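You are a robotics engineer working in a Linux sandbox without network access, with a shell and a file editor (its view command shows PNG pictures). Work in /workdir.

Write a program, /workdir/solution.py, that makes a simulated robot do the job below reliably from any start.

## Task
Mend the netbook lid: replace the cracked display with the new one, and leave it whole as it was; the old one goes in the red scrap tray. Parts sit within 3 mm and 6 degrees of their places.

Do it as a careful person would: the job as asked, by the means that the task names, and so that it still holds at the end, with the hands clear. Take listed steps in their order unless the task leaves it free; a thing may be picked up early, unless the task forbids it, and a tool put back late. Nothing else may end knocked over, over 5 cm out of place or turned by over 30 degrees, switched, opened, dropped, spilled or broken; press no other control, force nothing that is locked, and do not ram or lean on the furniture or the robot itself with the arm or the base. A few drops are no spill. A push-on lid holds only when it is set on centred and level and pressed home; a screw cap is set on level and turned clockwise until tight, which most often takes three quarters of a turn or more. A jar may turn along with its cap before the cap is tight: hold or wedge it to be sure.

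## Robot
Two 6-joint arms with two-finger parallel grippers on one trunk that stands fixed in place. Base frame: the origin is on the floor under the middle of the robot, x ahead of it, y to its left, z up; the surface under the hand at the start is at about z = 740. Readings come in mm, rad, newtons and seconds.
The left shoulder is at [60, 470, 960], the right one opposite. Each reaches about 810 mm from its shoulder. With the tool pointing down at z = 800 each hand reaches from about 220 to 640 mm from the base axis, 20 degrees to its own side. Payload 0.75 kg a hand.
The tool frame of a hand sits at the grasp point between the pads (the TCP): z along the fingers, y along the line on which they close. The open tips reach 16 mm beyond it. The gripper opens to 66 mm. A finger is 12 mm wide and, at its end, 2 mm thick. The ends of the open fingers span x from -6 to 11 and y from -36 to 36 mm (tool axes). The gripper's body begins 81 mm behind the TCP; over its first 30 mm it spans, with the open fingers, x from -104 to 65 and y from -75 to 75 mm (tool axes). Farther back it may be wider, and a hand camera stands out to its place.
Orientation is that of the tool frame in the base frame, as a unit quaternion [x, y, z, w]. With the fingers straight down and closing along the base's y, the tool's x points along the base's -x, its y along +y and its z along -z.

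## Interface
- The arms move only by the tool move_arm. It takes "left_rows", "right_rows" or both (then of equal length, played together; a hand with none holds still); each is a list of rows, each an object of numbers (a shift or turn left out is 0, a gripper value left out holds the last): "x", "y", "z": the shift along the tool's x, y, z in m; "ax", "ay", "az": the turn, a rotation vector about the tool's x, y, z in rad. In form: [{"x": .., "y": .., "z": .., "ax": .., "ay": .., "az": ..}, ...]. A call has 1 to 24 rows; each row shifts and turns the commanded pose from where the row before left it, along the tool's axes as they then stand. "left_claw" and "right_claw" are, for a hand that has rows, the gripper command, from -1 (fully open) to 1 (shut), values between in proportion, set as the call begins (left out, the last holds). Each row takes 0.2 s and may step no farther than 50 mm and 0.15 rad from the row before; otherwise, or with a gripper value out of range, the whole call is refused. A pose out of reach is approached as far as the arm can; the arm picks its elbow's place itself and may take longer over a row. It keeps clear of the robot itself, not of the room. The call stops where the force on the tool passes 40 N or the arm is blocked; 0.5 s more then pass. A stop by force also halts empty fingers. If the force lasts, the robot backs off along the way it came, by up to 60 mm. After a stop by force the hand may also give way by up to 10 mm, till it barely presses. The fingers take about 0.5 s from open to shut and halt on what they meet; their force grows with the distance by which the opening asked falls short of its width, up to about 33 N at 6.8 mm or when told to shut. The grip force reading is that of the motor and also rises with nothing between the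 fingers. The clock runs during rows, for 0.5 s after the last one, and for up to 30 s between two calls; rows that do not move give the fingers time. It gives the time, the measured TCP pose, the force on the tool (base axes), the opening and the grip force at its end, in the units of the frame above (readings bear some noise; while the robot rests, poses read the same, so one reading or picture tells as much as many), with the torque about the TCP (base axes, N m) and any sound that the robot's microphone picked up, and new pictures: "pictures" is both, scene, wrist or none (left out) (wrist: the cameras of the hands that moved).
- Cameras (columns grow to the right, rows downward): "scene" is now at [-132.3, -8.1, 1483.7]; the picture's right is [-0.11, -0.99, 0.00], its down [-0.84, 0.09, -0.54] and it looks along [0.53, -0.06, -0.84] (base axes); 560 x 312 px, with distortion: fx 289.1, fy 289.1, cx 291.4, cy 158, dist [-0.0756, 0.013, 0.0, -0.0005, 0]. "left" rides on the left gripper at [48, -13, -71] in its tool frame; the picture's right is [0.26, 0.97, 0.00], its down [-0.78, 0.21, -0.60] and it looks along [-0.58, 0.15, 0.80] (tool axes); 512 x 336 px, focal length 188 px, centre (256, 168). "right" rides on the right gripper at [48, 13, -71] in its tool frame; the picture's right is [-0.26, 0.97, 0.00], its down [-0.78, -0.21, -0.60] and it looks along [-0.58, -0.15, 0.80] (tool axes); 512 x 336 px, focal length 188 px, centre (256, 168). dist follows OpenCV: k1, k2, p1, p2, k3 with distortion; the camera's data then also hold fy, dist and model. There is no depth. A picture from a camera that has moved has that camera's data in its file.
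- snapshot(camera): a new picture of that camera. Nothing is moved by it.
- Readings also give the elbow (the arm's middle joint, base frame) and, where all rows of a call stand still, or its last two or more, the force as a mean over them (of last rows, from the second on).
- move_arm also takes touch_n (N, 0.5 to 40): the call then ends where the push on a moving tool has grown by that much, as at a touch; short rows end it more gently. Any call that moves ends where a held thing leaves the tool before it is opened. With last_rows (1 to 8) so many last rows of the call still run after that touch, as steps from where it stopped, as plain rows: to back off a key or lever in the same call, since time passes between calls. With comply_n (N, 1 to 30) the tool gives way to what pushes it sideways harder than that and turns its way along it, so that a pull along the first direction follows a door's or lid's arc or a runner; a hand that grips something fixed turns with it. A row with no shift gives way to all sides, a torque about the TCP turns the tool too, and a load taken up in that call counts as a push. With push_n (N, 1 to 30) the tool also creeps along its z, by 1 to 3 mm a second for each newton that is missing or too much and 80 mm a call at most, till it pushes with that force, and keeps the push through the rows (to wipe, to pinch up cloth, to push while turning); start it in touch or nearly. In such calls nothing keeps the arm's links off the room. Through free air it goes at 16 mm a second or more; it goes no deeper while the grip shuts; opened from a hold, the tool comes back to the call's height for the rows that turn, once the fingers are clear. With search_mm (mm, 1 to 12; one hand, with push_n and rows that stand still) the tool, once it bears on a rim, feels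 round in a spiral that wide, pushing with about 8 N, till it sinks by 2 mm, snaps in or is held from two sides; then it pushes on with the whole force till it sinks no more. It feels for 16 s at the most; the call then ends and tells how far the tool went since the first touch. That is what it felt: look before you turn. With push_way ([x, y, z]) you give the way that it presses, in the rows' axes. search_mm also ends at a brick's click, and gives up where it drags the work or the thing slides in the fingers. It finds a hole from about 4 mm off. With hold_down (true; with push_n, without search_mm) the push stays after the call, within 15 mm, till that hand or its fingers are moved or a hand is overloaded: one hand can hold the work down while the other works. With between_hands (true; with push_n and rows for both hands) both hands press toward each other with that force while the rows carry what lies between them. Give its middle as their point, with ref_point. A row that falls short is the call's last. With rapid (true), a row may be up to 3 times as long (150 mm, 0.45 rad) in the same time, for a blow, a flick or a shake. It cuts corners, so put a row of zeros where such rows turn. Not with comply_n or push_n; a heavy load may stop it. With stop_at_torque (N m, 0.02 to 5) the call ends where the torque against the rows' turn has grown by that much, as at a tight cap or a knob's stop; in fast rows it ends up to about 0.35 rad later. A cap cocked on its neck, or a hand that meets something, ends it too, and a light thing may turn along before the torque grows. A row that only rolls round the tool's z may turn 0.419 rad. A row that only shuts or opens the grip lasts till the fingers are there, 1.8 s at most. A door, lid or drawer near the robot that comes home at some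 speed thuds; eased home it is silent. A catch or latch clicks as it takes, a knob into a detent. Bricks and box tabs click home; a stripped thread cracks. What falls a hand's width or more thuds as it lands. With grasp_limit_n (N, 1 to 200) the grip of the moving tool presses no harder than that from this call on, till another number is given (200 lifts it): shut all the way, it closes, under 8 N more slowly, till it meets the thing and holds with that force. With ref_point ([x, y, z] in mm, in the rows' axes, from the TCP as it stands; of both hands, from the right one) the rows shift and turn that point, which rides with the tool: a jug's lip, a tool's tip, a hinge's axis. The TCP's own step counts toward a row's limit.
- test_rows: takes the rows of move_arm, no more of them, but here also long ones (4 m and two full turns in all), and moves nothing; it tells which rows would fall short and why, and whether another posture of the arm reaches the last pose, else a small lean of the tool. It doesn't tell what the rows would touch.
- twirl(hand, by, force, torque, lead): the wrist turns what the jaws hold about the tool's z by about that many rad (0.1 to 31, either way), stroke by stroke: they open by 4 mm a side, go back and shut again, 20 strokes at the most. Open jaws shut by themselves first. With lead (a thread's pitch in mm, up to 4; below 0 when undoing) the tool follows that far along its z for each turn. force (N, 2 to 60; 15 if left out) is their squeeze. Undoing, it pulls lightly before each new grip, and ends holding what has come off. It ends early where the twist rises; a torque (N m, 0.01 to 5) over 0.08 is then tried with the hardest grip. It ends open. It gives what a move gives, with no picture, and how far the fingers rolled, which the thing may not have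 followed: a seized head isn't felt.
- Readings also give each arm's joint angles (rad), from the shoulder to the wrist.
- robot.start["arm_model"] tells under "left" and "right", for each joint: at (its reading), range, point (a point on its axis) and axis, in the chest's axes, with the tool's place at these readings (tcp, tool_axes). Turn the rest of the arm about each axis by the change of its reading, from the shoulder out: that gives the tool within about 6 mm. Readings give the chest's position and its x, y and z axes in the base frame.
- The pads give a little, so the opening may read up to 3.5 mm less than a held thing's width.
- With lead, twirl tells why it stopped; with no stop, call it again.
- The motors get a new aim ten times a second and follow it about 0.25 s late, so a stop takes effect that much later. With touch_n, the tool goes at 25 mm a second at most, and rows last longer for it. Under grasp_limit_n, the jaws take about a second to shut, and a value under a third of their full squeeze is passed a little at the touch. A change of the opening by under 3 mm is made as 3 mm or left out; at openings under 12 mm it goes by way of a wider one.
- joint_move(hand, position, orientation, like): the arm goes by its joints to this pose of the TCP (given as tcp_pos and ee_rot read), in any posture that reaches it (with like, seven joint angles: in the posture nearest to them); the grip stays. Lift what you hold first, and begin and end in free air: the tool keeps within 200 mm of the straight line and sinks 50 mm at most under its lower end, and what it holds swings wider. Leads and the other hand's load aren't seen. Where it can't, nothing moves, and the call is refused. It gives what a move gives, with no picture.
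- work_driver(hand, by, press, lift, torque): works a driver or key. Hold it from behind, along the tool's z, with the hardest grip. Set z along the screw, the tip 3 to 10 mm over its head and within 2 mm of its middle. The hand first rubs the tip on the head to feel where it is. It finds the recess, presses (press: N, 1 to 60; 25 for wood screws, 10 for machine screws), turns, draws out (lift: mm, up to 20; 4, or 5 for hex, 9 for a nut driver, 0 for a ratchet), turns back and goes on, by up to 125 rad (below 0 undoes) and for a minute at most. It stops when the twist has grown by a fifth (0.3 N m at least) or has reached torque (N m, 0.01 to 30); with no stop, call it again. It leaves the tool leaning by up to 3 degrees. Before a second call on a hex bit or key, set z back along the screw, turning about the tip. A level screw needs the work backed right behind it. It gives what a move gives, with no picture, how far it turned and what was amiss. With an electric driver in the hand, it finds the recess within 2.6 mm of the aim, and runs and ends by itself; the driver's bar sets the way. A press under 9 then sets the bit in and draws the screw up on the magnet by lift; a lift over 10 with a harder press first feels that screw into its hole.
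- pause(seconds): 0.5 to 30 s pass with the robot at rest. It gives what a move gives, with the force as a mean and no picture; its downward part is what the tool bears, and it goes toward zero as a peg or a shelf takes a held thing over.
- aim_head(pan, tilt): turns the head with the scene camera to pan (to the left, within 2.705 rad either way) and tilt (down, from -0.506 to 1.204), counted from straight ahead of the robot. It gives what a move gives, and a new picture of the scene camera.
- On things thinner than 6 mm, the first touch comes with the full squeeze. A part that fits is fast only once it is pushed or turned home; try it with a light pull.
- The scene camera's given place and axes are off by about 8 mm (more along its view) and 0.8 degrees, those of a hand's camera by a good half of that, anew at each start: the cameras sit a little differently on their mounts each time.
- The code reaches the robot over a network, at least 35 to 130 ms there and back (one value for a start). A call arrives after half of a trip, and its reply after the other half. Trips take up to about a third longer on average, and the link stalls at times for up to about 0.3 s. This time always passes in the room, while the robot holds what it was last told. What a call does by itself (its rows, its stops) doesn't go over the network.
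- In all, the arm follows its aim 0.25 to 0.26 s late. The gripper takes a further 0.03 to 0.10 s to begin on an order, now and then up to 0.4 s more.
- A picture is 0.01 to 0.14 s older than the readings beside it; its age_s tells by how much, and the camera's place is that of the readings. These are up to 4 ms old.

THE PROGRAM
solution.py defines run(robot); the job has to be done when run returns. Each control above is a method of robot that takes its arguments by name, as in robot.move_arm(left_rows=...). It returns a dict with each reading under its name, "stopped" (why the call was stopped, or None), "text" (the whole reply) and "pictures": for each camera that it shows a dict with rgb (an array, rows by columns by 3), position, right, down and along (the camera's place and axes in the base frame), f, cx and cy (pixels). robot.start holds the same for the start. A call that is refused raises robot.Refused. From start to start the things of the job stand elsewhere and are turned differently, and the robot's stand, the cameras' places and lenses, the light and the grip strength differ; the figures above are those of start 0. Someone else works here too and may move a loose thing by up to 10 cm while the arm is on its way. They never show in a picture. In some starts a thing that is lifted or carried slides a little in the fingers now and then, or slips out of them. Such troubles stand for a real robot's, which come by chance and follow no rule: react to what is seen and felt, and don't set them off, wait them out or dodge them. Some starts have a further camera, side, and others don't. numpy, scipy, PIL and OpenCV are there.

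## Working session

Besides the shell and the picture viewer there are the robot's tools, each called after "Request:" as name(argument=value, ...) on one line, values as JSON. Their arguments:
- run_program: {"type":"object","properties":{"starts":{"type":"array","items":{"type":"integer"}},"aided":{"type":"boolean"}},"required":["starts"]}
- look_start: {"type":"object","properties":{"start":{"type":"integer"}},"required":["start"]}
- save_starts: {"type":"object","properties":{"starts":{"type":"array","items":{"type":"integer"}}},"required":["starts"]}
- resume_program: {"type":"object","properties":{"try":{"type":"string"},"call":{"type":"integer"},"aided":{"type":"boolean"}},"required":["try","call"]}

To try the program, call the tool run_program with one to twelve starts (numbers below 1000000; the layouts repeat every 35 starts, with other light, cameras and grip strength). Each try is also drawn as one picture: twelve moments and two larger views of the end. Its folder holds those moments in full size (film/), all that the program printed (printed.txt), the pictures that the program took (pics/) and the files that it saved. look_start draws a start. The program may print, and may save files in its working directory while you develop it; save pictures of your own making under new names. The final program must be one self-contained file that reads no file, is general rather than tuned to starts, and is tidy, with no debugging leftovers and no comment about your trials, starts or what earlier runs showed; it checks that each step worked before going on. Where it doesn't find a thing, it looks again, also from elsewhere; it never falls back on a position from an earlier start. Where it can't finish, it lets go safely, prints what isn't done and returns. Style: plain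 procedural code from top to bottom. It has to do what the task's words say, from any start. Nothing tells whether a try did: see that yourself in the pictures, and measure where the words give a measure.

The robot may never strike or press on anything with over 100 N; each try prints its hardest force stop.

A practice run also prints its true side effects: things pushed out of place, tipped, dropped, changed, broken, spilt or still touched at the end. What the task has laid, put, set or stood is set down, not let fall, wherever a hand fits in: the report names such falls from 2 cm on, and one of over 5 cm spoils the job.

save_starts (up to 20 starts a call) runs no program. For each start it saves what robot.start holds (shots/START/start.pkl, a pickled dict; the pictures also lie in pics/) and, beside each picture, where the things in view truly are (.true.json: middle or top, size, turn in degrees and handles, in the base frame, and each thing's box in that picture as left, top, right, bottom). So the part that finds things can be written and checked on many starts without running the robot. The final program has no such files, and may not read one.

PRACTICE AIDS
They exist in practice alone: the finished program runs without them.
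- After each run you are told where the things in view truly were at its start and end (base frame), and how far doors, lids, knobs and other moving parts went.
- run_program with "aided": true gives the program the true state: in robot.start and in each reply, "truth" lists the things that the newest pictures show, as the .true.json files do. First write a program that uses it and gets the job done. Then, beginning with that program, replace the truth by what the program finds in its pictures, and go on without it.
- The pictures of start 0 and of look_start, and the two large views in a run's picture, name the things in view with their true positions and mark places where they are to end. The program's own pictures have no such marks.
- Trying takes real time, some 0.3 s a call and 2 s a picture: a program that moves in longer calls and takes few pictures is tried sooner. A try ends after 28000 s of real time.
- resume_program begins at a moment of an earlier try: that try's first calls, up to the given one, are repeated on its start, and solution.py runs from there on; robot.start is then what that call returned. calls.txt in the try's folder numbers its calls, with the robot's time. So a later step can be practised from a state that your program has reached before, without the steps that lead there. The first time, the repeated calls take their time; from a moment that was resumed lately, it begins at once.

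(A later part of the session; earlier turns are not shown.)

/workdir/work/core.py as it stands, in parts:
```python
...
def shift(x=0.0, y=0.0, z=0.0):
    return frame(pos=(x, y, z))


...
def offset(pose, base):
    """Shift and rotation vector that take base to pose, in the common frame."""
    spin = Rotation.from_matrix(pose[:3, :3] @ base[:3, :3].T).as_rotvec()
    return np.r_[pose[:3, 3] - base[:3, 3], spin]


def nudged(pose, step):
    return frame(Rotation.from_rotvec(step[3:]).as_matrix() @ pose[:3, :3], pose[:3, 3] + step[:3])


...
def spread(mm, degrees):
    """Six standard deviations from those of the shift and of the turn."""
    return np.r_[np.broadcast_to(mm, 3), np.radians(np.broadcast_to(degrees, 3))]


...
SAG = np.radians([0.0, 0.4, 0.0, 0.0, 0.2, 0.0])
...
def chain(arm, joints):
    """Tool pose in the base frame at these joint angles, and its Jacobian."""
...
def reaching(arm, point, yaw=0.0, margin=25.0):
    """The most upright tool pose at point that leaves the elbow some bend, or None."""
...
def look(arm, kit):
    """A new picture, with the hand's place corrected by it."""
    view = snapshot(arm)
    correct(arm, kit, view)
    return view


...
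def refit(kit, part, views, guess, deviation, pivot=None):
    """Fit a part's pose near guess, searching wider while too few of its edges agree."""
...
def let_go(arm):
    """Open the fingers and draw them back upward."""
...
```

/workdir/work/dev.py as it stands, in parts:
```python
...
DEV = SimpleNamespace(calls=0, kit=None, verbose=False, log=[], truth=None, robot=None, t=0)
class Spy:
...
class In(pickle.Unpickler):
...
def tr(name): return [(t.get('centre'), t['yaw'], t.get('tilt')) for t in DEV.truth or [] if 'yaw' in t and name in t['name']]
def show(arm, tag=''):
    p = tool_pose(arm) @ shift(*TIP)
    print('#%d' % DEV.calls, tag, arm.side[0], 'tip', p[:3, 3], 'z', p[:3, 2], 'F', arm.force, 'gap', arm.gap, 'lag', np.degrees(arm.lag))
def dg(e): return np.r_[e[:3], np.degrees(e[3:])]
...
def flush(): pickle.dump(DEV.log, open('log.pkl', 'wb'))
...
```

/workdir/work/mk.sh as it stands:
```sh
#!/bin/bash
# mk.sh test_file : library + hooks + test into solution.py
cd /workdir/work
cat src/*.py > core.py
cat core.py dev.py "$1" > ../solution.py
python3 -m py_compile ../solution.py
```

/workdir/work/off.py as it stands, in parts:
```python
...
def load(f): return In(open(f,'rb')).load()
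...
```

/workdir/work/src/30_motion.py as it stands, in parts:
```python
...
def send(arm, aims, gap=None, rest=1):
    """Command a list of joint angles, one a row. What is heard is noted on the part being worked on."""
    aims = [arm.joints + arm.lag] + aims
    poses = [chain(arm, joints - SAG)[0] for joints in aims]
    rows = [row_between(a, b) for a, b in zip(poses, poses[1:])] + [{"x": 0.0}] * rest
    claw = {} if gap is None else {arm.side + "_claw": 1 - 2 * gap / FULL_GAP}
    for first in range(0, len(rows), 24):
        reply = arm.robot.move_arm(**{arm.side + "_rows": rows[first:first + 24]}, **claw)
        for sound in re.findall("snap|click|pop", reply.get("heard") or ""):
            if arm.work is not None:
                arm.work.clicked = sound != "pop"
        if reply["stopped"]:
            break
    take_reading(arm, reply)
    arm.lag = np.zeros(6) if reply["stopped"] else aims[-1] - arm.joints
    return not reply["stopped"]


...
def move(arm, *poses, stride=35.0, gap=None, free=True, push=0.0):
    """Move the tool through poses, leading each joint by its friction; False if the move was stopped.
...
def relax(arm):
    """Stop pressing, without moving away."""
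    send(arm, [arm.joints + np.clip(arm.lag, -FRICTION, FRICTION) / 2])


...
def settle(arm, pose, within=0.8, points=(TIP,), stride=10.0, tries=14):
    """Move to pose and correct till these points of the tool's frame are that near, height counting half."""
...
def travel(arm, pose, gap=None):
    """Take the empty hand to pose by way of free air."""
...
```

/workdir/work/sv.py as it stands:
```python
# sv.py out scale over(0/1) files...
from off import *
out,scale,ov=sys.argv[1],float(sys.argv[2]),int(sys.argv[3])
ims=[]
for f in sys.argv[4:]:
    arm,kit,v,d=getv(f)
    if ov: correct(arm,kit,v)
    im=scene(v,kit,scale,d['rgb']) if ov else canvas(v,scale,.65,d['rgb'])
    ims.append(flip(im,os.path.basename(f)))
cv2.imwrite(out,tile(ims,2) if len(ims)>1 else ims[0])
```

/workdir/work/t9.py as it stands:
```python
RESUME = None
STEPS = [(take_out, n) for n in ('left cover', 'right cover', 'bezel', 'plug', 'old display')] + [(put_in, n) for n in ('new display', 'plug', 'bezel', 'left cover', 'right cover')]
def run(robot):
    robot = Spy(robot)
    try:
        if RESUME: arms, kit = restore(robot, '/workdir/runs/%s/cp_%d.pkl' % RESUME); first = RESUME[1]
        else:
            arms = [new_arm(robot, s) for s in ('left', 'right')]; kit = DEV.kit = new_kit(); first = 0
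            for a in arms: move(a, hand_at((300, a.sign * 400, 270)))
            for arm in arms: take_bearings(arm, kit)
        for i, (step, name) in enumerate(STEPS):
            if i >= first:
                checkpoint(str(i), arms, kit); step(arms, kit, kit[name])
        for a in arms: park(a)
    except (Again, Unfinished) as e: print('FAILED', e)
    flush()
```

Request:
run_program(starts=[0], aided=true)

```text
start 0: the program crashed; ended at 463 s after 298 calls; force stops 0; side effects: lid bezel is still touched; picture: runs/018_start0/film.png
truly, at the start (base frame, mm): new display middle [402.0, -381.0, 759.0], turned -109.0 degrees; black bezel middle [493.0, 0.0, 764.0], turned -90.0 degrees; grey hinge cover middle [396.0, 92.0, 764.0], turned -90.0 degrees; grey hinge cover middle [396.0, -92.0, 764.0], turned -90.0 degrees; cracked display middle [497.0, 0.0, 760.0], turned -90.0 degrees; lid scrap top [386.0, 300.0, 749.0], turned -90.0 degrees; blue kit board middle [458.0, 0.0, 746.0], turned -90.0 degrees; netbook lid middle [493.0, 0.0, 757.0], turned -90.0 degrees; red scrap tray middle [386.0, 300.0, 756.0], turned -90.0 degrees
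truly, at the end (base frame, mm): new display middle [497.0, 0.0, 760.0], turned -90.0 degrees; black bezel middle [493.0, 1.0, 765.0], turned -90.0 degrees; grey hinge cover middle [335.0, 81.0, 754.0], turned -90.0 degrees; grey hinge cover middle [335.0, -79.0, 754.0], turned -90.0 degrees; cracked display middle [389.0, 299.0, 755.0], turned -90.0 degrees; lid scrap top [386.0, 300.0, 749.0], turned -90.0 degrees; netbook lid middle [493.0, 1.0, 757.0], turned -90.0 degrees; blue kit board middle [458.0, 0.0, 746.0], turned -90.0 degrees; red scrap tray middle [386.0, 300.0, 756.0], turned -90.0 degrees; lid leaflet middle [744.0, -9.0, 873.0], turned -89.0 degrees; grey tray middle [738.0, 375.0, 760.0], turned -90.0 degrees; yellow cloth middle [746.0, 396.0, 763.0], its own corners [[767.0, 285.0, 745.0], [777.0, 399.0, 745.0], [667.0, 472.0, 745.0], [801.0, 364.0, 745.0]], 21% lying open
93 113 [-0.96 -2.85 -0.19  0.31  0.48 -0.1 ]
   #273 correct l 0 [0. 0. 0. 0. 0. 0.]
#273 rest bezel 0.85 111 [ 0.07 -0.66  0.06  0.02 -0.19 -0.13]
#275 at grip [-0.11 -0.26  0.13 -0.15  0.09  0.03]
   #278 correct l 0 [0. 0. 0. 0. 0. 0.]
#278 held bezel 0.86 99 change [ 0.27 -0.03  0.27 -0.2  -0.11  0.06] pose [-66.62 586.39  25.2    0.54   0.33   0.11] [([431.0, 586.0, 793.0], -90.0, 0)]
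#281 held bezel 0.85 97 change [ 0.32 -0.3   0.49  0.36  0.88  0.28] pose [-3.61  4.51 11.13  1.79  0.78  0.08] [([490.0, 4.0, 775.0], -90.0, 2)]
#287 held bezel 0.92 249 change [-0.36  0.19 -0.72  0.01 -0.88 -0.37] pose [-0.51  0.89 12.34  0.3  -1.08 -0.47] [([492.0, 1.0, 777.0], -90.0, 1)]
#290 hover [ 0.27 -0.24  8.4  -0.01 -0.07  0.11]
#291 lowered [-0.9   0.11  0.39  0.   -0.07 -0.29] [-0.3 -0.6  5.2] False
#293 held bezel 0.91 247 change [ 0.3   0.22 -0.16 -0.16  0.03  0.25] pose [-0.39  0.47  0.43 -0.16 -0.02 -0.07] [([493.0, 1.0, 766.0], -90.0, 0)]
#293 misfit 0.8 0.8
#294 pressed 10 [-0.05  0.65 -0.44 -0.21 -0.1  -0.04] [ 1.6 -2.2 14.3] False
#295 pressed 16 [-0.01  0.61 -0.46 -0.26 -0.16 -0.04] [ 3.2 -3.4 20. ] False
#296 pressed 22 [ 0.    0.52 -0.74 -0.22 -0.27 -0.12] [ 4.5 -3.3 27.6] False
#297 pressed 28 [-0.43  0.49 -1.42 -0.21 -0.6  -0.31] [ 7.1 -6.5 31. ] False
Traceback (most recent call last):
  File "solution.py", line 1204, in run
    checkpoint(str(i), arms, kit); step(arms, kit, kit[name])
                                   ~~~~^^^^^^^^^^^^^^^^^^^^^^
  File "solution.py", line 1143, in put_in
    let_go(arm)
    ~~~~~~^^^^^
  File "solution.py", line 1068, in let_go
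    relax(arm)
    ~~~~~^^^^^
  File "solution.py", line 281, in relax
    send(arm, [arm.joints + np.clip(arm.lag, -FRICTION, FRICTION) / 2])
    ~~~~^^^^^^^^^^^^^^^^^^^^^^^^^^^^^^^^^^^^^^^^^^^^^^^^^^^^^^^^^^^^^^^
  File "solution.py", line 233, in send
    reply = arm.robot.move_arm(**{arm.side + "_rows": rows[first:first + 24]}, **claw)
  File "solution.py", line 1158, in g
    out = f(**kw); DEV.calls += 1; DEV.last = out
Refused: row 1 steps farther than a row can; nothing moved
```

```bash
cd /workdir; cat runs/018_start0/printed.txt | cut -c1-220 | head -150
```

```text
   #4 correct l 0.92 [  1.84 -15.14  -2.84   2.56  -2.49  -0.82]
   #9 correct l 0.93 [ 1.84  1.72  1.21 -0.03 -0.1   0.28]
   #11 correct l 0.83 [ 2.64  1.8   0.9  -0.33  0.09  0.1 ]
   #24 correct r 0.85 [-10.83   3.26  -4.82  -0.18   0.53  -4.06]
   #29 correct r 0.85 [-2.34 -0.37  4.32  0.46  0.05 -0.2 ]
   #31 correct r 0.83 [ 2.87 -2.71  1.2   0.24 -0.25 -0.11]
== checkpoint 0 call 42 t 73.6
#42 plan left cover left [ -1.7   0.  -10.5] [ 0.  0. -1.] -1.0 0.0
#44 rest left cover 1.0 34 [-0.07  0.05  0.01  0.   -0.01  0.27]
#47 rest left cover 0.95 42 [ 0.12  0.12 -0.02  0.01  0.01 -0.22]
#49 at grip [-0.03 -0.53  0.68  0.22  0.09 -0.15]
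   #51  HEARD pop
#52 held left cover 0.97 30 change [ 0.34  0.01 -0.2   0.02 -0.17 -0.02] pose [ 1.05 -0.03 24.31 -0.11 -0.56 -0.13] [([397.0, 91.0, 789.0], -90.0, 0), ([396.0, -92.0, 764.0], -90.0, 0)]
#54 held left cover 0.94 29 change [ 0.24 -0.04 -0.32 -0.02 -0.14 -0.01] pose [-58.54 -13.44  24.42  -0.3   -0.29   0.02] [([336.0, 78.0, 789.0], -90.0, 0), ([396.0, -92.0, 764.0], -90.0, 0)]
#56 down [-0.33 -0.18 -0.15 -0.06 -0.07 -0.14]
== checkpoint 1 call 59 t 99.2
#59 plan right cover right [ -1.7   0.  -10.5] [ 0.  0. -1.] -1.0 0.0
#63 rest right cover 0.97 34 [-0.16 -0.2   0.07 -0.01 -0.    0.02]
#66 rest right cover 1.0 46 [ 0.01 -0.18 -0.   -0.    0.01 -0.21]
#68 at grip [-0.77  0.42  1.05 -0.13 -0.01 -0.03]
   #70  HEARD pop
#71 held right cover 0.9 28 change [ 0.04 -0.04 -0.05  0.01  0.33 -0.07] pose [ 0.28  1.17 25.43  0.07  0.5  -0.28] [([335.0, 81.0, 754.0], -90.0, 0), ([396.0, -91.0, 789.0], -90.0, 0)]
#73 held right cover 0.81 25 change [ 0.42  0.01 -0.17 -0.01 -0.54  0.02] pose [-57.4   12.13  26.16  -0.11  -0.9    0.04] [([335.0, 81.0, 754.0], -90.0, 0), ([338.0, -80.0, 790.0], -90.0, 1)]
#77 down [-0.02  0.58 -0.11  0.14 -0.12 -0.11]
== checkpoint 2 call 80 t 133.3
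#80 plan bezel left [ -3.  122.4  17.3] [ 0.  0. -1.] -1.0 0.0
#84 rest bezel 0.83 108 [ 0.08  0.12 -0.17 -0.01  0.01  0.15]
#86 rest bezel 0.86 112 [-0.13  0.09 -0.26 -0.07 -0.05 -0.07]
#89 at grip [-0.79  0.09  0.38  0.1   0.12  0.12]
   #91  HEARD pop
#92 held bezel 0.82 94 change [-0.08 -0.06  0.13 -0.25 -0.32  0.14] pose [ 1.58 -1.25 22.28 -0.66 -0.91  0.03] [([495.0, -1.0, 787.0], -90.0, 1)]
   #95 correct l 0 [0. 0. 0. 0. 0. 0.]
#95 held bezel 0.85 98 change [-0.04  0.05 -0.16  0.11 -0.03  0.09] pose [-71.58 579.69  17.91  -1.09  -0.13  -0.04] [([428.0, 580.0, 786.0], -90.0, 2)]
#99 down [ 0.34 -0.63 -1.64 -0.22  0.09  0.13]
== checkpoint 3 call 102 t 175.1
#102 plan plug left [-1.    0.   -4.99] [ 0.21  0.   -0.98] -0.9781476007338056 0.0
#106 rest plug 0.95 39 [ 0.02  0.01  0.06 -0.01 -0.   -0.22]
#110 rest plug 0.84 43 [-0.   -0.05  0.11 -0.01 -0.05 -0.21]
#115 at grip [-0.53 -0.94  0.19 -0.13  0.08  0.03]
   #117  HEARD pop
#118 held plug 1.0 39 change [ 0.22 -0.17 -0.11 -0.01 -0.24 -0.08] pose [ 1.22  0.17 21.28 -0.07 -0.44 -0.  ] [([419.0, 0.0, 783.0], -90.0, 0)]
#120 held plug 0.87 34 change [ 0.21 -0.09 -0.21 -0.04 -0.4   0.01] pose [-80.29   1.35  23.11   0.45  -0.56   0.21] [([337.0, 1.0, 784.0], -90.0, 1)]
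#122 down [-0.35 -0.11  0.72 -0.01  0.01 -0.22]
== checkpoint 4 call 125 t 210.8
#125 plan old display left [  7.  120.7  14.6] [ 0.  0. -1.] -1.0 0.0
#129 rest old display 0.95 155 [0.46 0.04 0.18 0.02 0.48 0.19]
#135 rest old display 0.88 158 [ 0.16  0.04 -0.17  0.13  0.    0.03]
#142 at grip [-1.31  1.01  0.08  0.37  0.23  0.  ]
#145 held old display 0.74 107 change [ 0.26  0.17 -2.09  0.11 -0.53 -0.32] pose [-0.49  1.42 17.    0.5  -0.12 -0.28] [([497.0, 1.0, 774.0], -90.0, 3)]
#148 held old display 0.77 113 change [ 0.43  0.56 -3.09  1.74  0.37  0.24] pose [-110.95  298.05   24.04    1.2     0.49    0.21] [([389.0, 298.0, 785.0], -90.0, 2)]
#150 down [-1.09 -1.42 -0.42 -0.26  0.12 -0.04]
== checkpoint 5 call 153 t 253.1
#157 search new display [(np.float64(0.72), np.int64(176)), (np.float64(0.72), np.int64(175)), (np.float64(0.72), np.int64(176)), (np.float64(0.71), np.int64(175)), (np.float64(0.43), np.int64(109)), (np.float64(0.89), n
#157 found new display [ -94.74 -379.87   -4.18] yaw -18.7 tilt 4.6 0.40824476 0.008962576 [([402.0, -381.0, 759.0], -109.0, 5)]
#157 plan new display right [   7.  -120.7   14.6] [ 0.  0. -1.] -1.0 18.72976861533124
   #160 correct r 0.1 [0. 0. 0. 0. 0. 0.]
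#160 rest new display 0.84 144 [-1.14 -0.17  2.24  0.65  0.09  0.21]
   #163 correct r 0 [0. 0. 0. 0. 0. 0.]
#163 rest new display 0.78 148 [-0.18  0.1   0.27  0.21 -0.06  0.19]
#166 at grip [ 0.92 -0.41  0.4   0.04 -0.3  -0.02]
   #169 correct r 0.32 [0. 0. 0. 0. 0. 0.]
#169 held new display 0.79 115 change [ 0.69  0.21 -2.39 -0.41  0.74  0.08] pose [ -96.71 -380.07   36.25    4.54    1.19  -17.99] [([401.0, -381.0, 796.0], -108.0, 4)]
#172 held new display 0.84 122 change [-0.66 -0.6  -1.32 -0.64 -0.46  0.52] pose [ -1.04 -10.72  10.05  -2.61   0.2    1.  ] [([495.0, -10.0, 771.0], -89.0, 3)]
   #185 stopped in row 4 (right hand): the arm was blocked; the commanded pose is now the measured one 
#189 held new display 0.78 263 change [-0.02 -0.55 -4.91 -2.06  0.55 -0.3 ] pose [ 1.29  0.11  9.71 -1.79  0.47 -0.38] [([499.0, 1.0, 771.0], -91.0, 2)]
#199 hover [ 0.61 -0.37  8.65 -0.06 -0.11 -0.03]
#200 lowered [-1.19 -0.17 -0.33  0.14  0.16  0.25] [-3.2 -3.6  2.6] False
#202 held new display 0.94 312 change [ 1.15  0.38  2.94  1.08 -0.57 -0.4 ] pose [-0.24  0.04  2.42  1.15 -0.39 -0.06] [([497.0, 0.0, 763.0], -90.0, 1)]
#202 misfit 0.5 5.3
#207 held new display 0.82 277 change [-0.44 -0.01  0.37 -0.22 -0.09  0.19] pose [ 0.81 -0.61 16.08 -0.36 -0.38  0.12] [([498.0, 0.0, 776.0], -90.0, 0)]
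#212 hover [ 0.91 -0.07  9.18  0.11 -0.1  -0.02]
#213 lowered [ 0.45  0.2   1.04  0.11 -0.31  0.07] [-4.7 -5.3  5.1] False
#215 held new display 0.9 298 change [ 0.06  0.22  1.4   0.73  0.13 -0.05] pose [ 0.27  0.34  2.12  0.8  -0.13  0.07] [([497.0, 1.0, 762.0], -90.0, 1)]
#215 misfit 0.5 3.9
#221 held new display 0.85 287 change [-0.13 -0.15 -0.82 -0.34 -0.16  0.04] pose [-0.55 -0.13 12.9  -0.39 -0.05  0.07] [([496.0, 1.0, 773.0], -90.0, 0)]
#226 hover [-0.65 -0.4   7.8  -0.12  0.15  0.02]
#227 lowered [ 0.2   0.38  1.02  0.19 -0.06 -0.1 ] [-5.  -4.4  5.6] False
#229 held new display 0.91 302 change [ 0.15 -0.03 -0.34 -0.11 -0.01 -0.03] pose [ 0.26  0.23  0.6   0.07 -0.04 -0.09] [([497.0, 1.0, 761.0], -90.0, 0)]
#229 misfit 0.5 0.8
#233 rest new display 0.86 154 [ 0.28 -0.56 -0.13 -0.3   0.48 -0.4 ]
#233 final new display [ 0.29 -0.57  0.38 -0.29  0.51 -0.49] False
== checkpoint 6 call 233 t 361.3
#237 search plug [(np.float64(0.91), np.int64(29))]
#237 found plug [-158.85    0.54   11.42] yaw -0.4 tilt 0.0 0.003283565 0.5562082 [([334.0, 1.0, 750.0], -91.0, 0)]
#237 plan plug left [-1.    0.   -4.99] [ 0.21  0.   -0.98] -0.9781476007338056 0.3767615588159572
#240 rest plug 1.0 41 [-0.32 -0.15 -0.03  0.   -0.02 -0.13]
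#242 rest plug 0.96 48 [ 0.94 -0.17  0.05  0.01 -0.04  0.09]
#248 at grip [-0.63  0.16 -0.35 -0.03  0.17  0.08]
#251 held plug 0.92 35 change [ 0.45  0.13 -0.02  0.03 -0.71  0.02] pose [-81.11  -2.33  27.61  -0.38  -0.92  -0.72] [([335.0, -2.0, 790.0], -91.0, 0)]
#253 held plug 1.0 38 change [-0.16  0.09  0.12  0.05  0.41 -0.01] pose [-1.16  1.27 25.48 -0.21  0.43  0.12] [([416.0, 2.0, 788.0], -90.0, 1)]
#255 held plug 0.95 36 change [ 0.13  0.04 -0.05  0.02 -0.28  0.01] pose [ 0.19  0.06  6.68  0.14 -0.04 -0.12] [([417.0, 0.0, 769.0], -90.0, 1)]
#257 hover [-0.26 -0.28  6.43 -0.08  0.04  0.02]
#258 lowered [ 1.18  0.27 -0.07 -0.14 -0.11  0.11] [ 1.4 -2.   4.1] False
#259 held plug 0.87 33 change [-0.01  0.02 -0.03 -0.01 -0.22  0.04] pose [ 1.26  0.49 -0.27 -0.1  -0.36  0.15] [([418.0, 1.0, 763.0], -90.0, 1)]
#259 misfit 1.4 0.3
#260 pressed 10 [ 1.27  0.45 -0.56 -0.15 -0.37  0.25] [-0.8  1.9  9.5] False
   #261  HEARD snap
#261 pressed 16 [ 1.36  0.22 -1.45 -0.23 -0.39  0.39] [ 5.4 -5.8 16.6] True
#265 rest plug 0.87 40 [-0.98 -0.16  0.76 -0.05 -0.04 -0.04]
#265 final plug [ 0.4   0.38 -0.38 -0.   -0.26  0.48] True
== checkpoint 7 call 265 t 407.4
   #268 correct l 0 [0. 0. 0. 0. 0. 0.]
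#268 search bezel [(np.float64(0.99), np.int64(176))]
#268 found bezel [-66.29 589.19 -22.67] yaw 0.6 tilt 0.4 -0.0222675 -0.063259885 [([431.0, 585.0, 745.0], -90.0, 0)]
#268 plan bezel left [ -3.  122.4  17.3] [ 0.  0. -1.] -1.0 -0.6047050451434188
   #271 correct l 0 [0. 0. 0. 0. 0. 0.]
#271 rest bezel 0.93 113 [-0.96 -2.85 -0.19  0.31  0.48 -0.1 ]
   #273 correct l 0 [0. 0. 0. 0. 0. 0.]
#273 rest bezel 0.85 111 [ 0.07 -0.66  0.06  0.02 -0.19 -0.13]
#275 at grip [-0.11 -0.26  0.13 -0.15  0.09  0.03]
   #278 correct l 0 [0. 0. 0. 0. 0. 0.]
#278 held bezel 0.86 99 change [ 0.27 -0.03  0.27 -0.2  -0.11  0.06] pose [-66.62 586.39  25.2    0.54   0.33   0.11] [([431.0, 586.0, 793.0], -90.0, 0)]
#281 held bezel 0.85 97 change [ 0.32 -0.3   0.49  0.36  0.88  0.28] pose [-3.61  4.51 11.13  1.79  0.78  0.08] [([490.0, 4.0, 775.0], -90.0, 2)]
#287 held bezel 0.92 249 change [-0.36  0.19 -0.72  0.01 -0.88 -0.37] pose [-0.51  0.89 12.34  0.3  -1.08 -0.47] [([492.0, 1.0, 777.0], -90.0, 1)]
#290 hover [ 0.27 -0.24  8.4  -0.01 -0.07  0.11]
#291 lowered [-0.9   0.11  0.39  0.   -0.07 -0.29] [-0.3 -0.6  5.2] False
#293 held bezel 0.91 247 change [ 0.3   0.22 -0.16 -0.16  0.03  0.25] pose [-0.39  0.47  0.43 -0.16 -0.02 -0.07] [([493.0, 1.0, 766.0], -90.0, 0)]
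#293 misfit 0.8 0.8
#294 pressed 10 [-0.05  0.65 -0.44 -0.21 -0.1  -0.04] [ 1.6 -2.2 14.3] False
#295 pressed 16 [-0.01  0.61 -0.46 -0.26 -0.16 -0.04] [ 3.2 -3.4 20. ] False
#296 pressed 22 [ 0.    0.52 -0.74 -0.22 -0.27 -0.12] [ 4.5 -3.3 27.6] False
#297 pressed 28 [-0.43  0.49 -1.42 -0.21 -0.6  -0.31] [ 7.1 -6.5 31. ] False
Traceback (most recent call last):
  File "solution.py", line 1204, in run
    checkpoint(str(i), arms, kit); step(arms, kit, kit[name])
                                   ~~~~^^^^^^^^^^^^^^^^^^^^^^
  File "solution.py", line 1143, in put_in
    let_go(arm)
    ~~~~~~^^^^^
  File "solution.py", line 1068, in let_go
    relax(arm)
    ~~~~~^^^^^
  File "solution.py", line 281, in relax
    send(arm, [arm.joints + np.clip(arm.lag, -FRICTION, FRICTION) / 2])
    ~~~~^^^^^^^^^^^^^^^^^^^^^^^^^^^^^^^^^^^^^^^^^^^^^^^^^^^^^^^^^^^^^^^
  File "solution.py", line 233, in send
    reply = arm.robot.move_arm(**{arm.side + "_rows": rows[first:first + 24]}, **claw)
  File "solution.py", line 1158, in g
    out = f(**kw); DEV.calls += 1; DEV.last = out
Refused: row 1 steps farther than a row can; nothing moved
```

View /workdir/runs/018_start0/film.png

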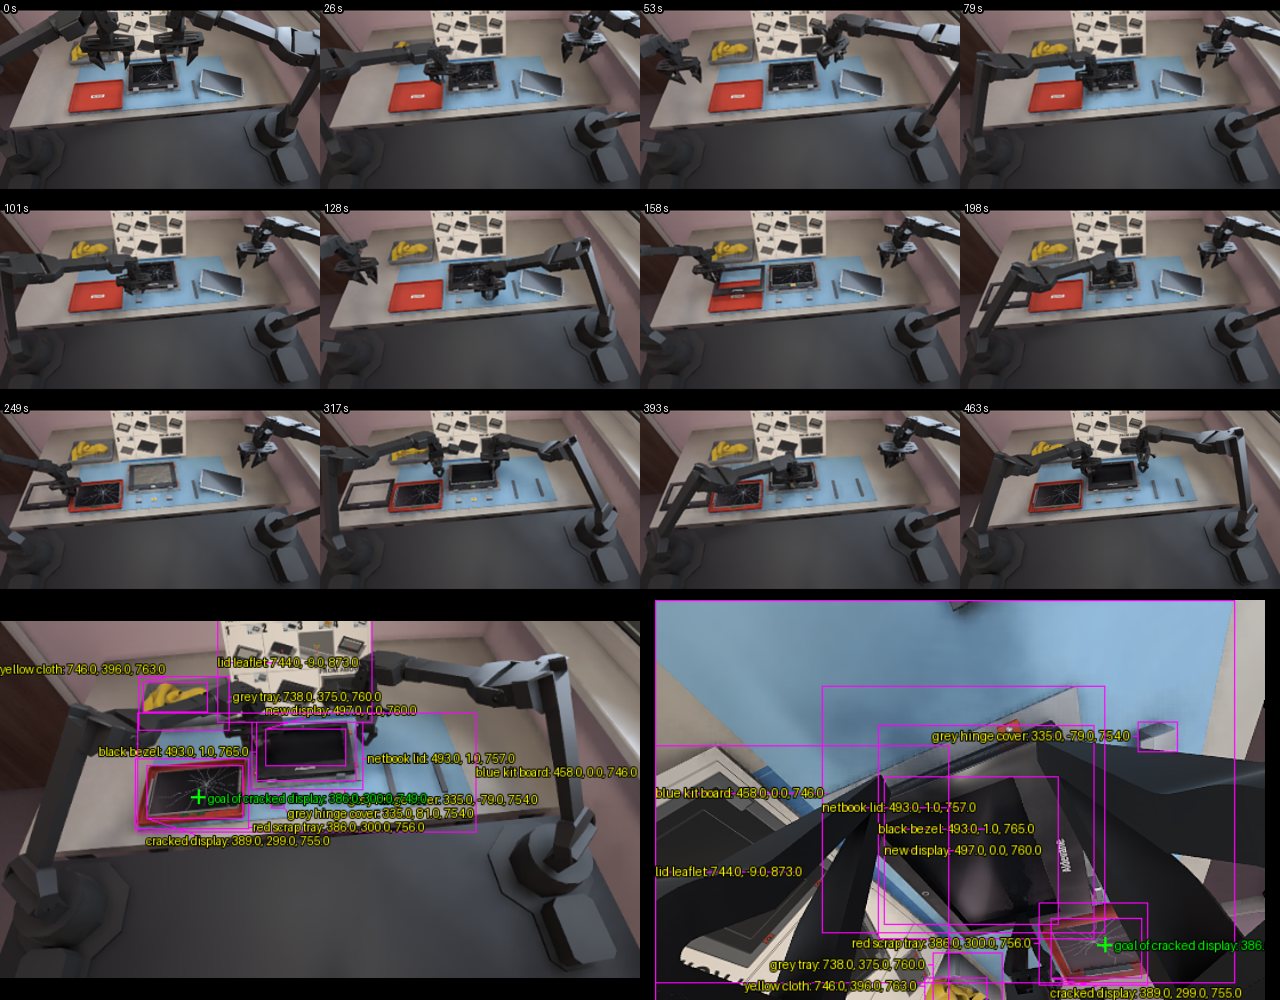

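```bash
cd /workdir; ls runs/018_start0 | head -80 | tr '\n' ' '; tail -12 runs/018_start0/calls.txt | cut -c1-300; cd work; python3 sv.py a.png 1.5 0 ../runs/018_start0/v0292l.pkl ../runs/018_start0/v0293r.pkl ../runs/018_start0/v0265l.pkl ../runs/018_start0/v0233r.pkl
```

```text
calls.txt cp_0.pkl cp_1.pkl cp_2.pkl cp_3.pkl cp_4.pkl cp_5.pkl cp_6.pkl cp_7.pkl film film.png pics printed.txt solution.py v0004l.pkl v0007l.pkl v0009l.pkl v0011l.pkl v0013l.pkl v0015l.pkl v0017l.pkl v0019l.pkl v0021l.pkl v0024r.pkl v0027r.pkl v0029r.pkl v0031r.pkl v0033r.pkl v0035r.pkl v0037r.pkl v0039r.pkl v0041r.pkl v0044l.pkl v0047l.pkl v0052l.pkl v0054l.pkl v0063r.pkl v0066r.pkl v0071r.pkl v0073r.pkl v0084l.pkl v0086l.pkl v0092l.pkl v0095l.pkl v0106l.pkl v0110l.pkl v0118l.pkl v0120l.pkl v0129l.pkl v0135l.pkl v0145l.pkl v0148l.pkl v0157r.pkl v0160r.pkl v0163r.pkl v0169r.pkl v0172r.pkl v0188r.pkl v0189l.pkl v0201r.pkl v0202l.pkl v0206r.pkl v0207l.pkl v0214r.pkl v0215l.pkl v0220r.pkl v0221l.pkl v0228r.pkl v0229l.pkl v0233r.pkl v0237l.pkl v0240l.pkl v0242l.pkl v0251l.pkl v0253l.pkl v0255l.pkl v0259l.pkl v0265l.pkl v0268l.pkl v0271l.pkl 286 447.5 s snapshot
287 447.7 s snapshot
288 448.9 s move_arm
289 450.1 s move_arm
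290 451.3 s move_arm
291 454.1 s move_arm
292 454.2 s snapshot
293 454.4 s snapshot
294 456.6 s move_arm
295 458.8 s move_arm
296 461.0 s move_arm
297 463.2 s move_arm
```

View /workdir/work/a.png

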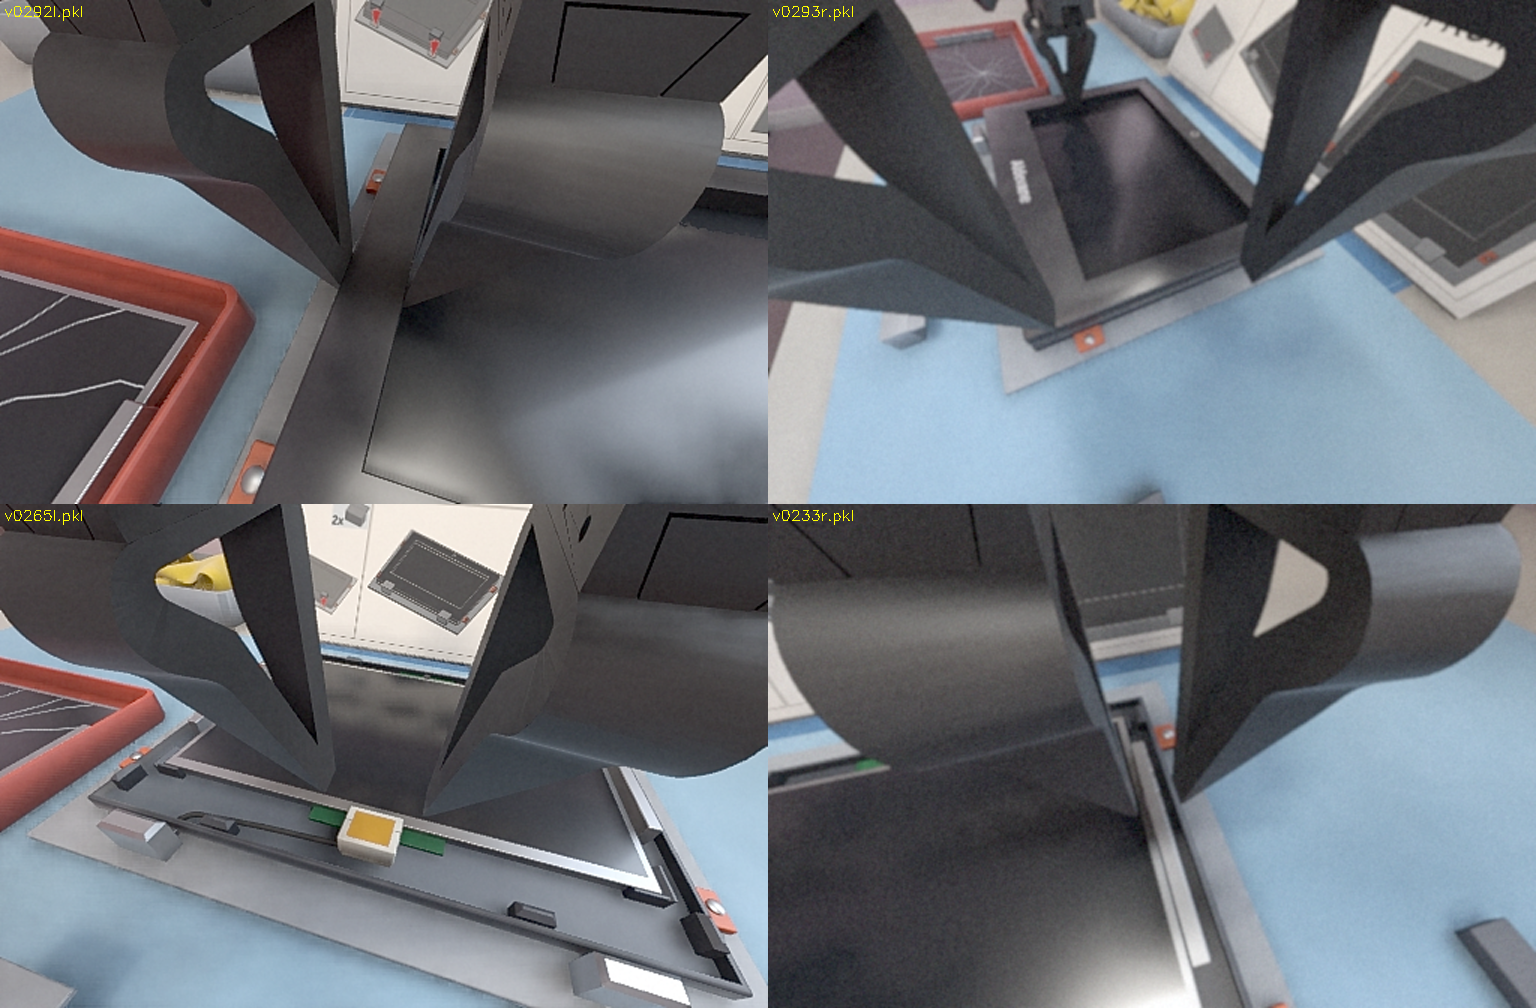

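```bash
cd /workdir; ls runs/018_start0 | grep -v '^v0'; sed -n 170,204p runs/018_start0/calls.txt | tr '\n' ';'; cat runs/018_start0/printed.txt | tail -5
```

```text
calls.txt
cp_0.pkl
cp_1.pkl
cp_2.pkl
cp_3.pkl
cp_4.pkl
cp_5.pkl
cp_6.pkl
cp_7.pkl
film
film.png
pics
printed.txt
solution.py
170 284.4 s move_arm;171 287.4 s move_arm;172 287.5 s snapshot;173 291.9 s move_arm;174 293.3 s move_arm;175 294.7 s move_arm;176 296.1 s move_arm;177 297.6 s move_arm;178 298.9 s move_arm;179 300.3 s move_arm;180 301.7 s move_arm;181 303.1 s move_arm;182 304.5 s move_arm;183 305.9 s move_arm;184 307.3 s move_arm;185 308.8 s move_arm;186 310.2 s move_arm;187 311.6 s move_arm;188 311.7 s snapshot;189 311.9 s snapshot;190 313.3 s move_arm;191 314.5 s move_arm;192 315.7 s move_arm;193 316.9 s move_arm;194 318.1 s move_arm;195 319.3 s move_arm;196 320.5 s move_arm;197 321.7 s move_arm;198 322.9 s move_arm;199 324.1 s move_arm;200 326.9 s move_arm;201 327.0 s snapshot;202 327.1 s snapshot;203 329.0 s move_arm;204 330.4 s move_arm;    return self._answer()
           ~~~~~~~~~~~~^^
Refused: row 1 steps farther than a row can; nothing moved
```

```bash
cd /workdir/work; python3 - <<'E'
p='src/30_motion.py'; s=open(p).read()
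s=s.replace('''    aims = [arm.joints + arm.lag] + aims
    poses = [chain(arm, joints - SAG)[0] for joints in aims]
''','''    aims = [arm.joints + arm.lag] + aims
    poses = [chain(arm, aims[0] - SAG)[0]]
    for joints in aims[1:]:
        before = poses[-1]
        step = offset(chain(arm, joints - SAG)[0], before)
        count = int(max(np.linalg.norm(step[:3]) / 48, np.linalg.norm(step[3:]) / 0.14)) + 1
        poses += [nudged(before, step * (i + 1) / count) for i in range(count)]
''')
open(p,'w').write(s)
p='t9.py'; s=open(p).read()
s=s.replace("    flush()","    finally: flush()")
open(p,'w').write(s)
E
cat > t10.py <<'E'
def press_at(arm, kit, point, yaw, pushes, stay=False):
    pose = reaching(arm, np.array(point), yaw, 15)
    travel(arm, shift(z=25) @ pose, gap=0)
    look(arm, kit)
    settle(arm, shift(z=8) @ pose, 1.5)
    arm.work = kit['bezel']
    for push in pushes:
        move(arm, pose, stride=4, free=False, push=push); show(arm, 'push %d' % push)
        if kit['bezel'].clicked: break
    if not stay:
        relax(arm); move(arm, shift(z=40) @ pose, stride=10)
def run(robot):
    robot = Spy(robot)
    try:
        d = In(open('/workdir/runs/018_start0/v0292l.pkl', 'rb')).load(); L = d['arm']; kit = DEV.kit = d['kit']
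        R = In(open('/workdir/runs/018_start0/v0293r.pkl', 'rb')).load()['arm']; DEV.calls = 293
        let_go(L); b = kit['bezel']
        def meas():
            views = [look(L, kit), look(R, kit)]
            pose, share, _ = refit(kit, b, views, np.eye(4), spread(2, 1)); print('bezel', dg(offset(pose, np.eye(4))), share, tr('bezel'))
        meas()
        press_at(L, kit, (-73, 0, 25.5), 0, (10, 20, 30)); meas()
        if not b.clicked: press_at(R, kit, (0, -122, 25.5), 90, (10, 20, 30)); meas()
        if not b.clicked:
            press_at(R, kit, (0, -122, 25.5), 90, (10,), True)
            press_at(L, kit, (0, 122, 25.5), -90, (5, 10, 15, 20), True)
            meas()
    finally: flush()
E
./mk.sh t10.py
```

```text
(no output)
```

Request:
resume_program(try="018_start0", call=293, aided=true)

```text
start 0: the program ran to its end; ended at 519 s after 48 calls; force stops 0; side effects: lid bezel is still touched; picture: runs/019_start0/film.png
truly, at the start (base frame, mm): new display middle [402.0, -381.0, 759.0], turned -109.0 degrees; black bezel middle [493.0, 0.0, 764.0], turned -90.0 degrees; grey hinge cover middle [396.0, 92.0, 764.0], turned -90.0 degrees; grey hinge cover middle [396.0, -92.0, 764.0], turned -90.0 degrees; cracked display middle [497.0, 0.0, 760.0], turned -90.0 degrees; lid scrap top [386.0, 300.0, 749.0], turned -90.0 degrees; blue kit board middle [458.0, 0.0, 746.0], turned -90.0 degrees; netbook lid middle [493.0, 0.0, 757.0], turned -90.0 degrees; red scrap tray middle [386.0, 300.0, 756.0], turned -90.0 degrees
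truly, at the end (base frame, mm): new display middle [497.0, 0.0, 760.0], turned -90.0 degrees; black bezel middle [493.0, 1.0, 764.0], turned -90.0 degrees; grey hinge cover middle [335.0, 81.0, 754.0], turned -90.0 degrees; grey hinge cover middle [335.0, -79.0, 754.0], turned -90.0 degrees; cracked display middle [389.0, 299.0, 755.0], turned -90.0 degrees; lid scrap top [386.0, 300.0, 749.0], turned -90.0 degrees; netbook lid middle [493.0, 1.0, 757.0], turned -90.0 degrees; blue kit board middle [458.0, 0.0, 746.0], turned -90.0 degrees; red scrap tray middle [386.0, 300.0, 756.0], turned -90.0 degrees; lid leaflet middle [744.0, -9.0, 873.0], turned -89.0 degrees; grey tray middle [738.0, 375.0, 760.0], turned -90.0 degrees; yellow cloth middle [746.0, 396.0, 763.0], its own corners [[767.0, 285.0, 745.0], [777.0, 399.0, 745.0], [667.0, 472.0, 745.0], [801.0, 364.0, 745.0]], 21% lying open
bezel [-0.4   0.44  0.33  0.14  0.03 -0.11] 0.9049295774647887 [([493.0, 1.0, 766.0], -90.0, 0)]
#305 push 10 l tip [-72.7    0.87  25.61] z [ 0.02 -0.02 -1.  ] F [ 1.3 -1.  16.2] gap 0.0 lag [ 0.3   2.21  1.07 -0.05 -0.06 -0.22]
#306 push 20 l tip [-72.76   0.75  25.52] z [ 0.03 -0.02 -1.  ] F [-2.8  3.5 22. ] gap 0.0 lag [-0.04  3.66  1.74 -0.12  0.14 -0.03]
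#307 push 30 l tip [-72.73   0.7   25.22] z [ 0.02 -0.02 -1.  ] F [ 3.5 -6.2 36. ] gap 0.0 lag [-0.36  4.85  2.88 -0.42 -0.06  0.05]
bezel [-0.6  -0.39  1.45  0.18 -0.02  0.16] 0.8571428571428571 [([493.0, 0.0, 766.0], -90.0, 0)]
#318 push 10 r tip [  -0.21 -121.49   26.03] z [-0.  0. -1.] F [-2.7 -2.7 13.3] gap 0.0 lag [ 0.34  2.01  1.36 -0.08 -0.3  -0.14]
#319 push 20 r tip [  -0.2  -121.49   25.82] z [-0.  0. -1.] F [ 4.2  1.2 25.5] gap 0.0 lag [ 0.17  3.37  1.97 -0.01 -0.17 -0.01]
#320 push 30 r tip [  -0.25 -121.53   25.64] z [-0.01  0.   -1.  ] F [ 0.  -0.2 33.7] gap 0.0 lag [-0.1   4.58  2.88 -0.01 -0.38  0.  ]
   #323 correct l 0.11 [0. 0. 0. 0. 0. 0.]
bezel [-1.26  0.13 -0.71 -0.6  -0.68  0.38] 0.6447368421052632 [([493.0, 0.0, 766.0], -90.0, 0)]
#332 push 10 r tip [   0.57 -121.35   26.19] z [-0.  0. -1.] F [-4.  -3.2 15. ] gap 0.0 lag [-0.27  1.81  1.78 -0.   -0.56 -0.24]
   #339  HEARD snap
#339 push 5 l tip [ -0.25 123.53  24.78] z [ 0.    0.01 -1.  ] F [-2.6  3.   5.8] gap 0.0 lag [ 0.33  1.47  0.25  0.08  0.09 -0.01]
bezel [ 0.85 -0.01 -0.01  0.25  0.57  0.15] 0.75 [([493.0, 1.0, 764.0], -90.0, 0)]
```

```bash
cd /workdir/work; cat pl.py lay.py | head -70
```

```text
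from off import *
from lay import L
import time
for s,T in L.items():
    st=load('../shots/%d/start.pkl'%s); arms=[new_arm(SimpleNamespace(start=st),x) for x in ('left','right')]
    lid=np.array(T['netbook lid']['centre'][:2]+[745.])
    for a in arms: a.state[6:9]=lid
    kit=new_kit(); n=T['new display']; out=[]; t=time.time()
    kit['new display'].pose=shift(*(np.array(n['centre'])-lid))@turn('z',n['yaw']+90)@shift(-3.8,0,-15.6)
    for name,p in kit.items():
        if name=='tray' or (name!='new display' and s not in (0,2,4,7,9,15)): continue
        try: a,h,sp=plan_grip(arms,p,p.seat if p.aside is None else p.aside); out.append('%s:%s %s lean%d flip%d spin%d'%(name,a.side[0],tip_of(h)[:2].round().astype(int),round(np.degrees(np.arcsin(h[0,2]))),h[0,0]>0,sp))
        except Unfinished as e: out.append(str(e))
    print(s,'; '.join(out),'%.1fs'%(time.time()-t))
import json,glob,numpy as np,pickle
L={}
for s in range(35):
    T={}
    for f in glob.glob('/workdir/shots/%d/pics/*.true.json'%s):
        for t in json.load(open(f))['things']: T[t['name']]=t
    L[s]=T
if __name__=='__main__':
  for s,T in L.items():
    lid=np.array(T['netbook lid']['centre'][:2]+[745]); n=T.get('new display')
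    extra=set(T)-{'netbook lid','new display','black bezel','grey hinge cover','cracked display','lid scrap','blue kit board','red scrap tray','lid leaflet','grey tray','yellow cloth'}
    if n: print(s,lid[:2].astype(int),(np.array(n['centre'])-lid).astype(int),'turn',(n['yaw']+90+180)%360-180,'tilt',n['tilt'],(np.array(n['handles'])-lid).astype(int).tolist(),extra or '')
    else: print(s,lid,None,extra)
```

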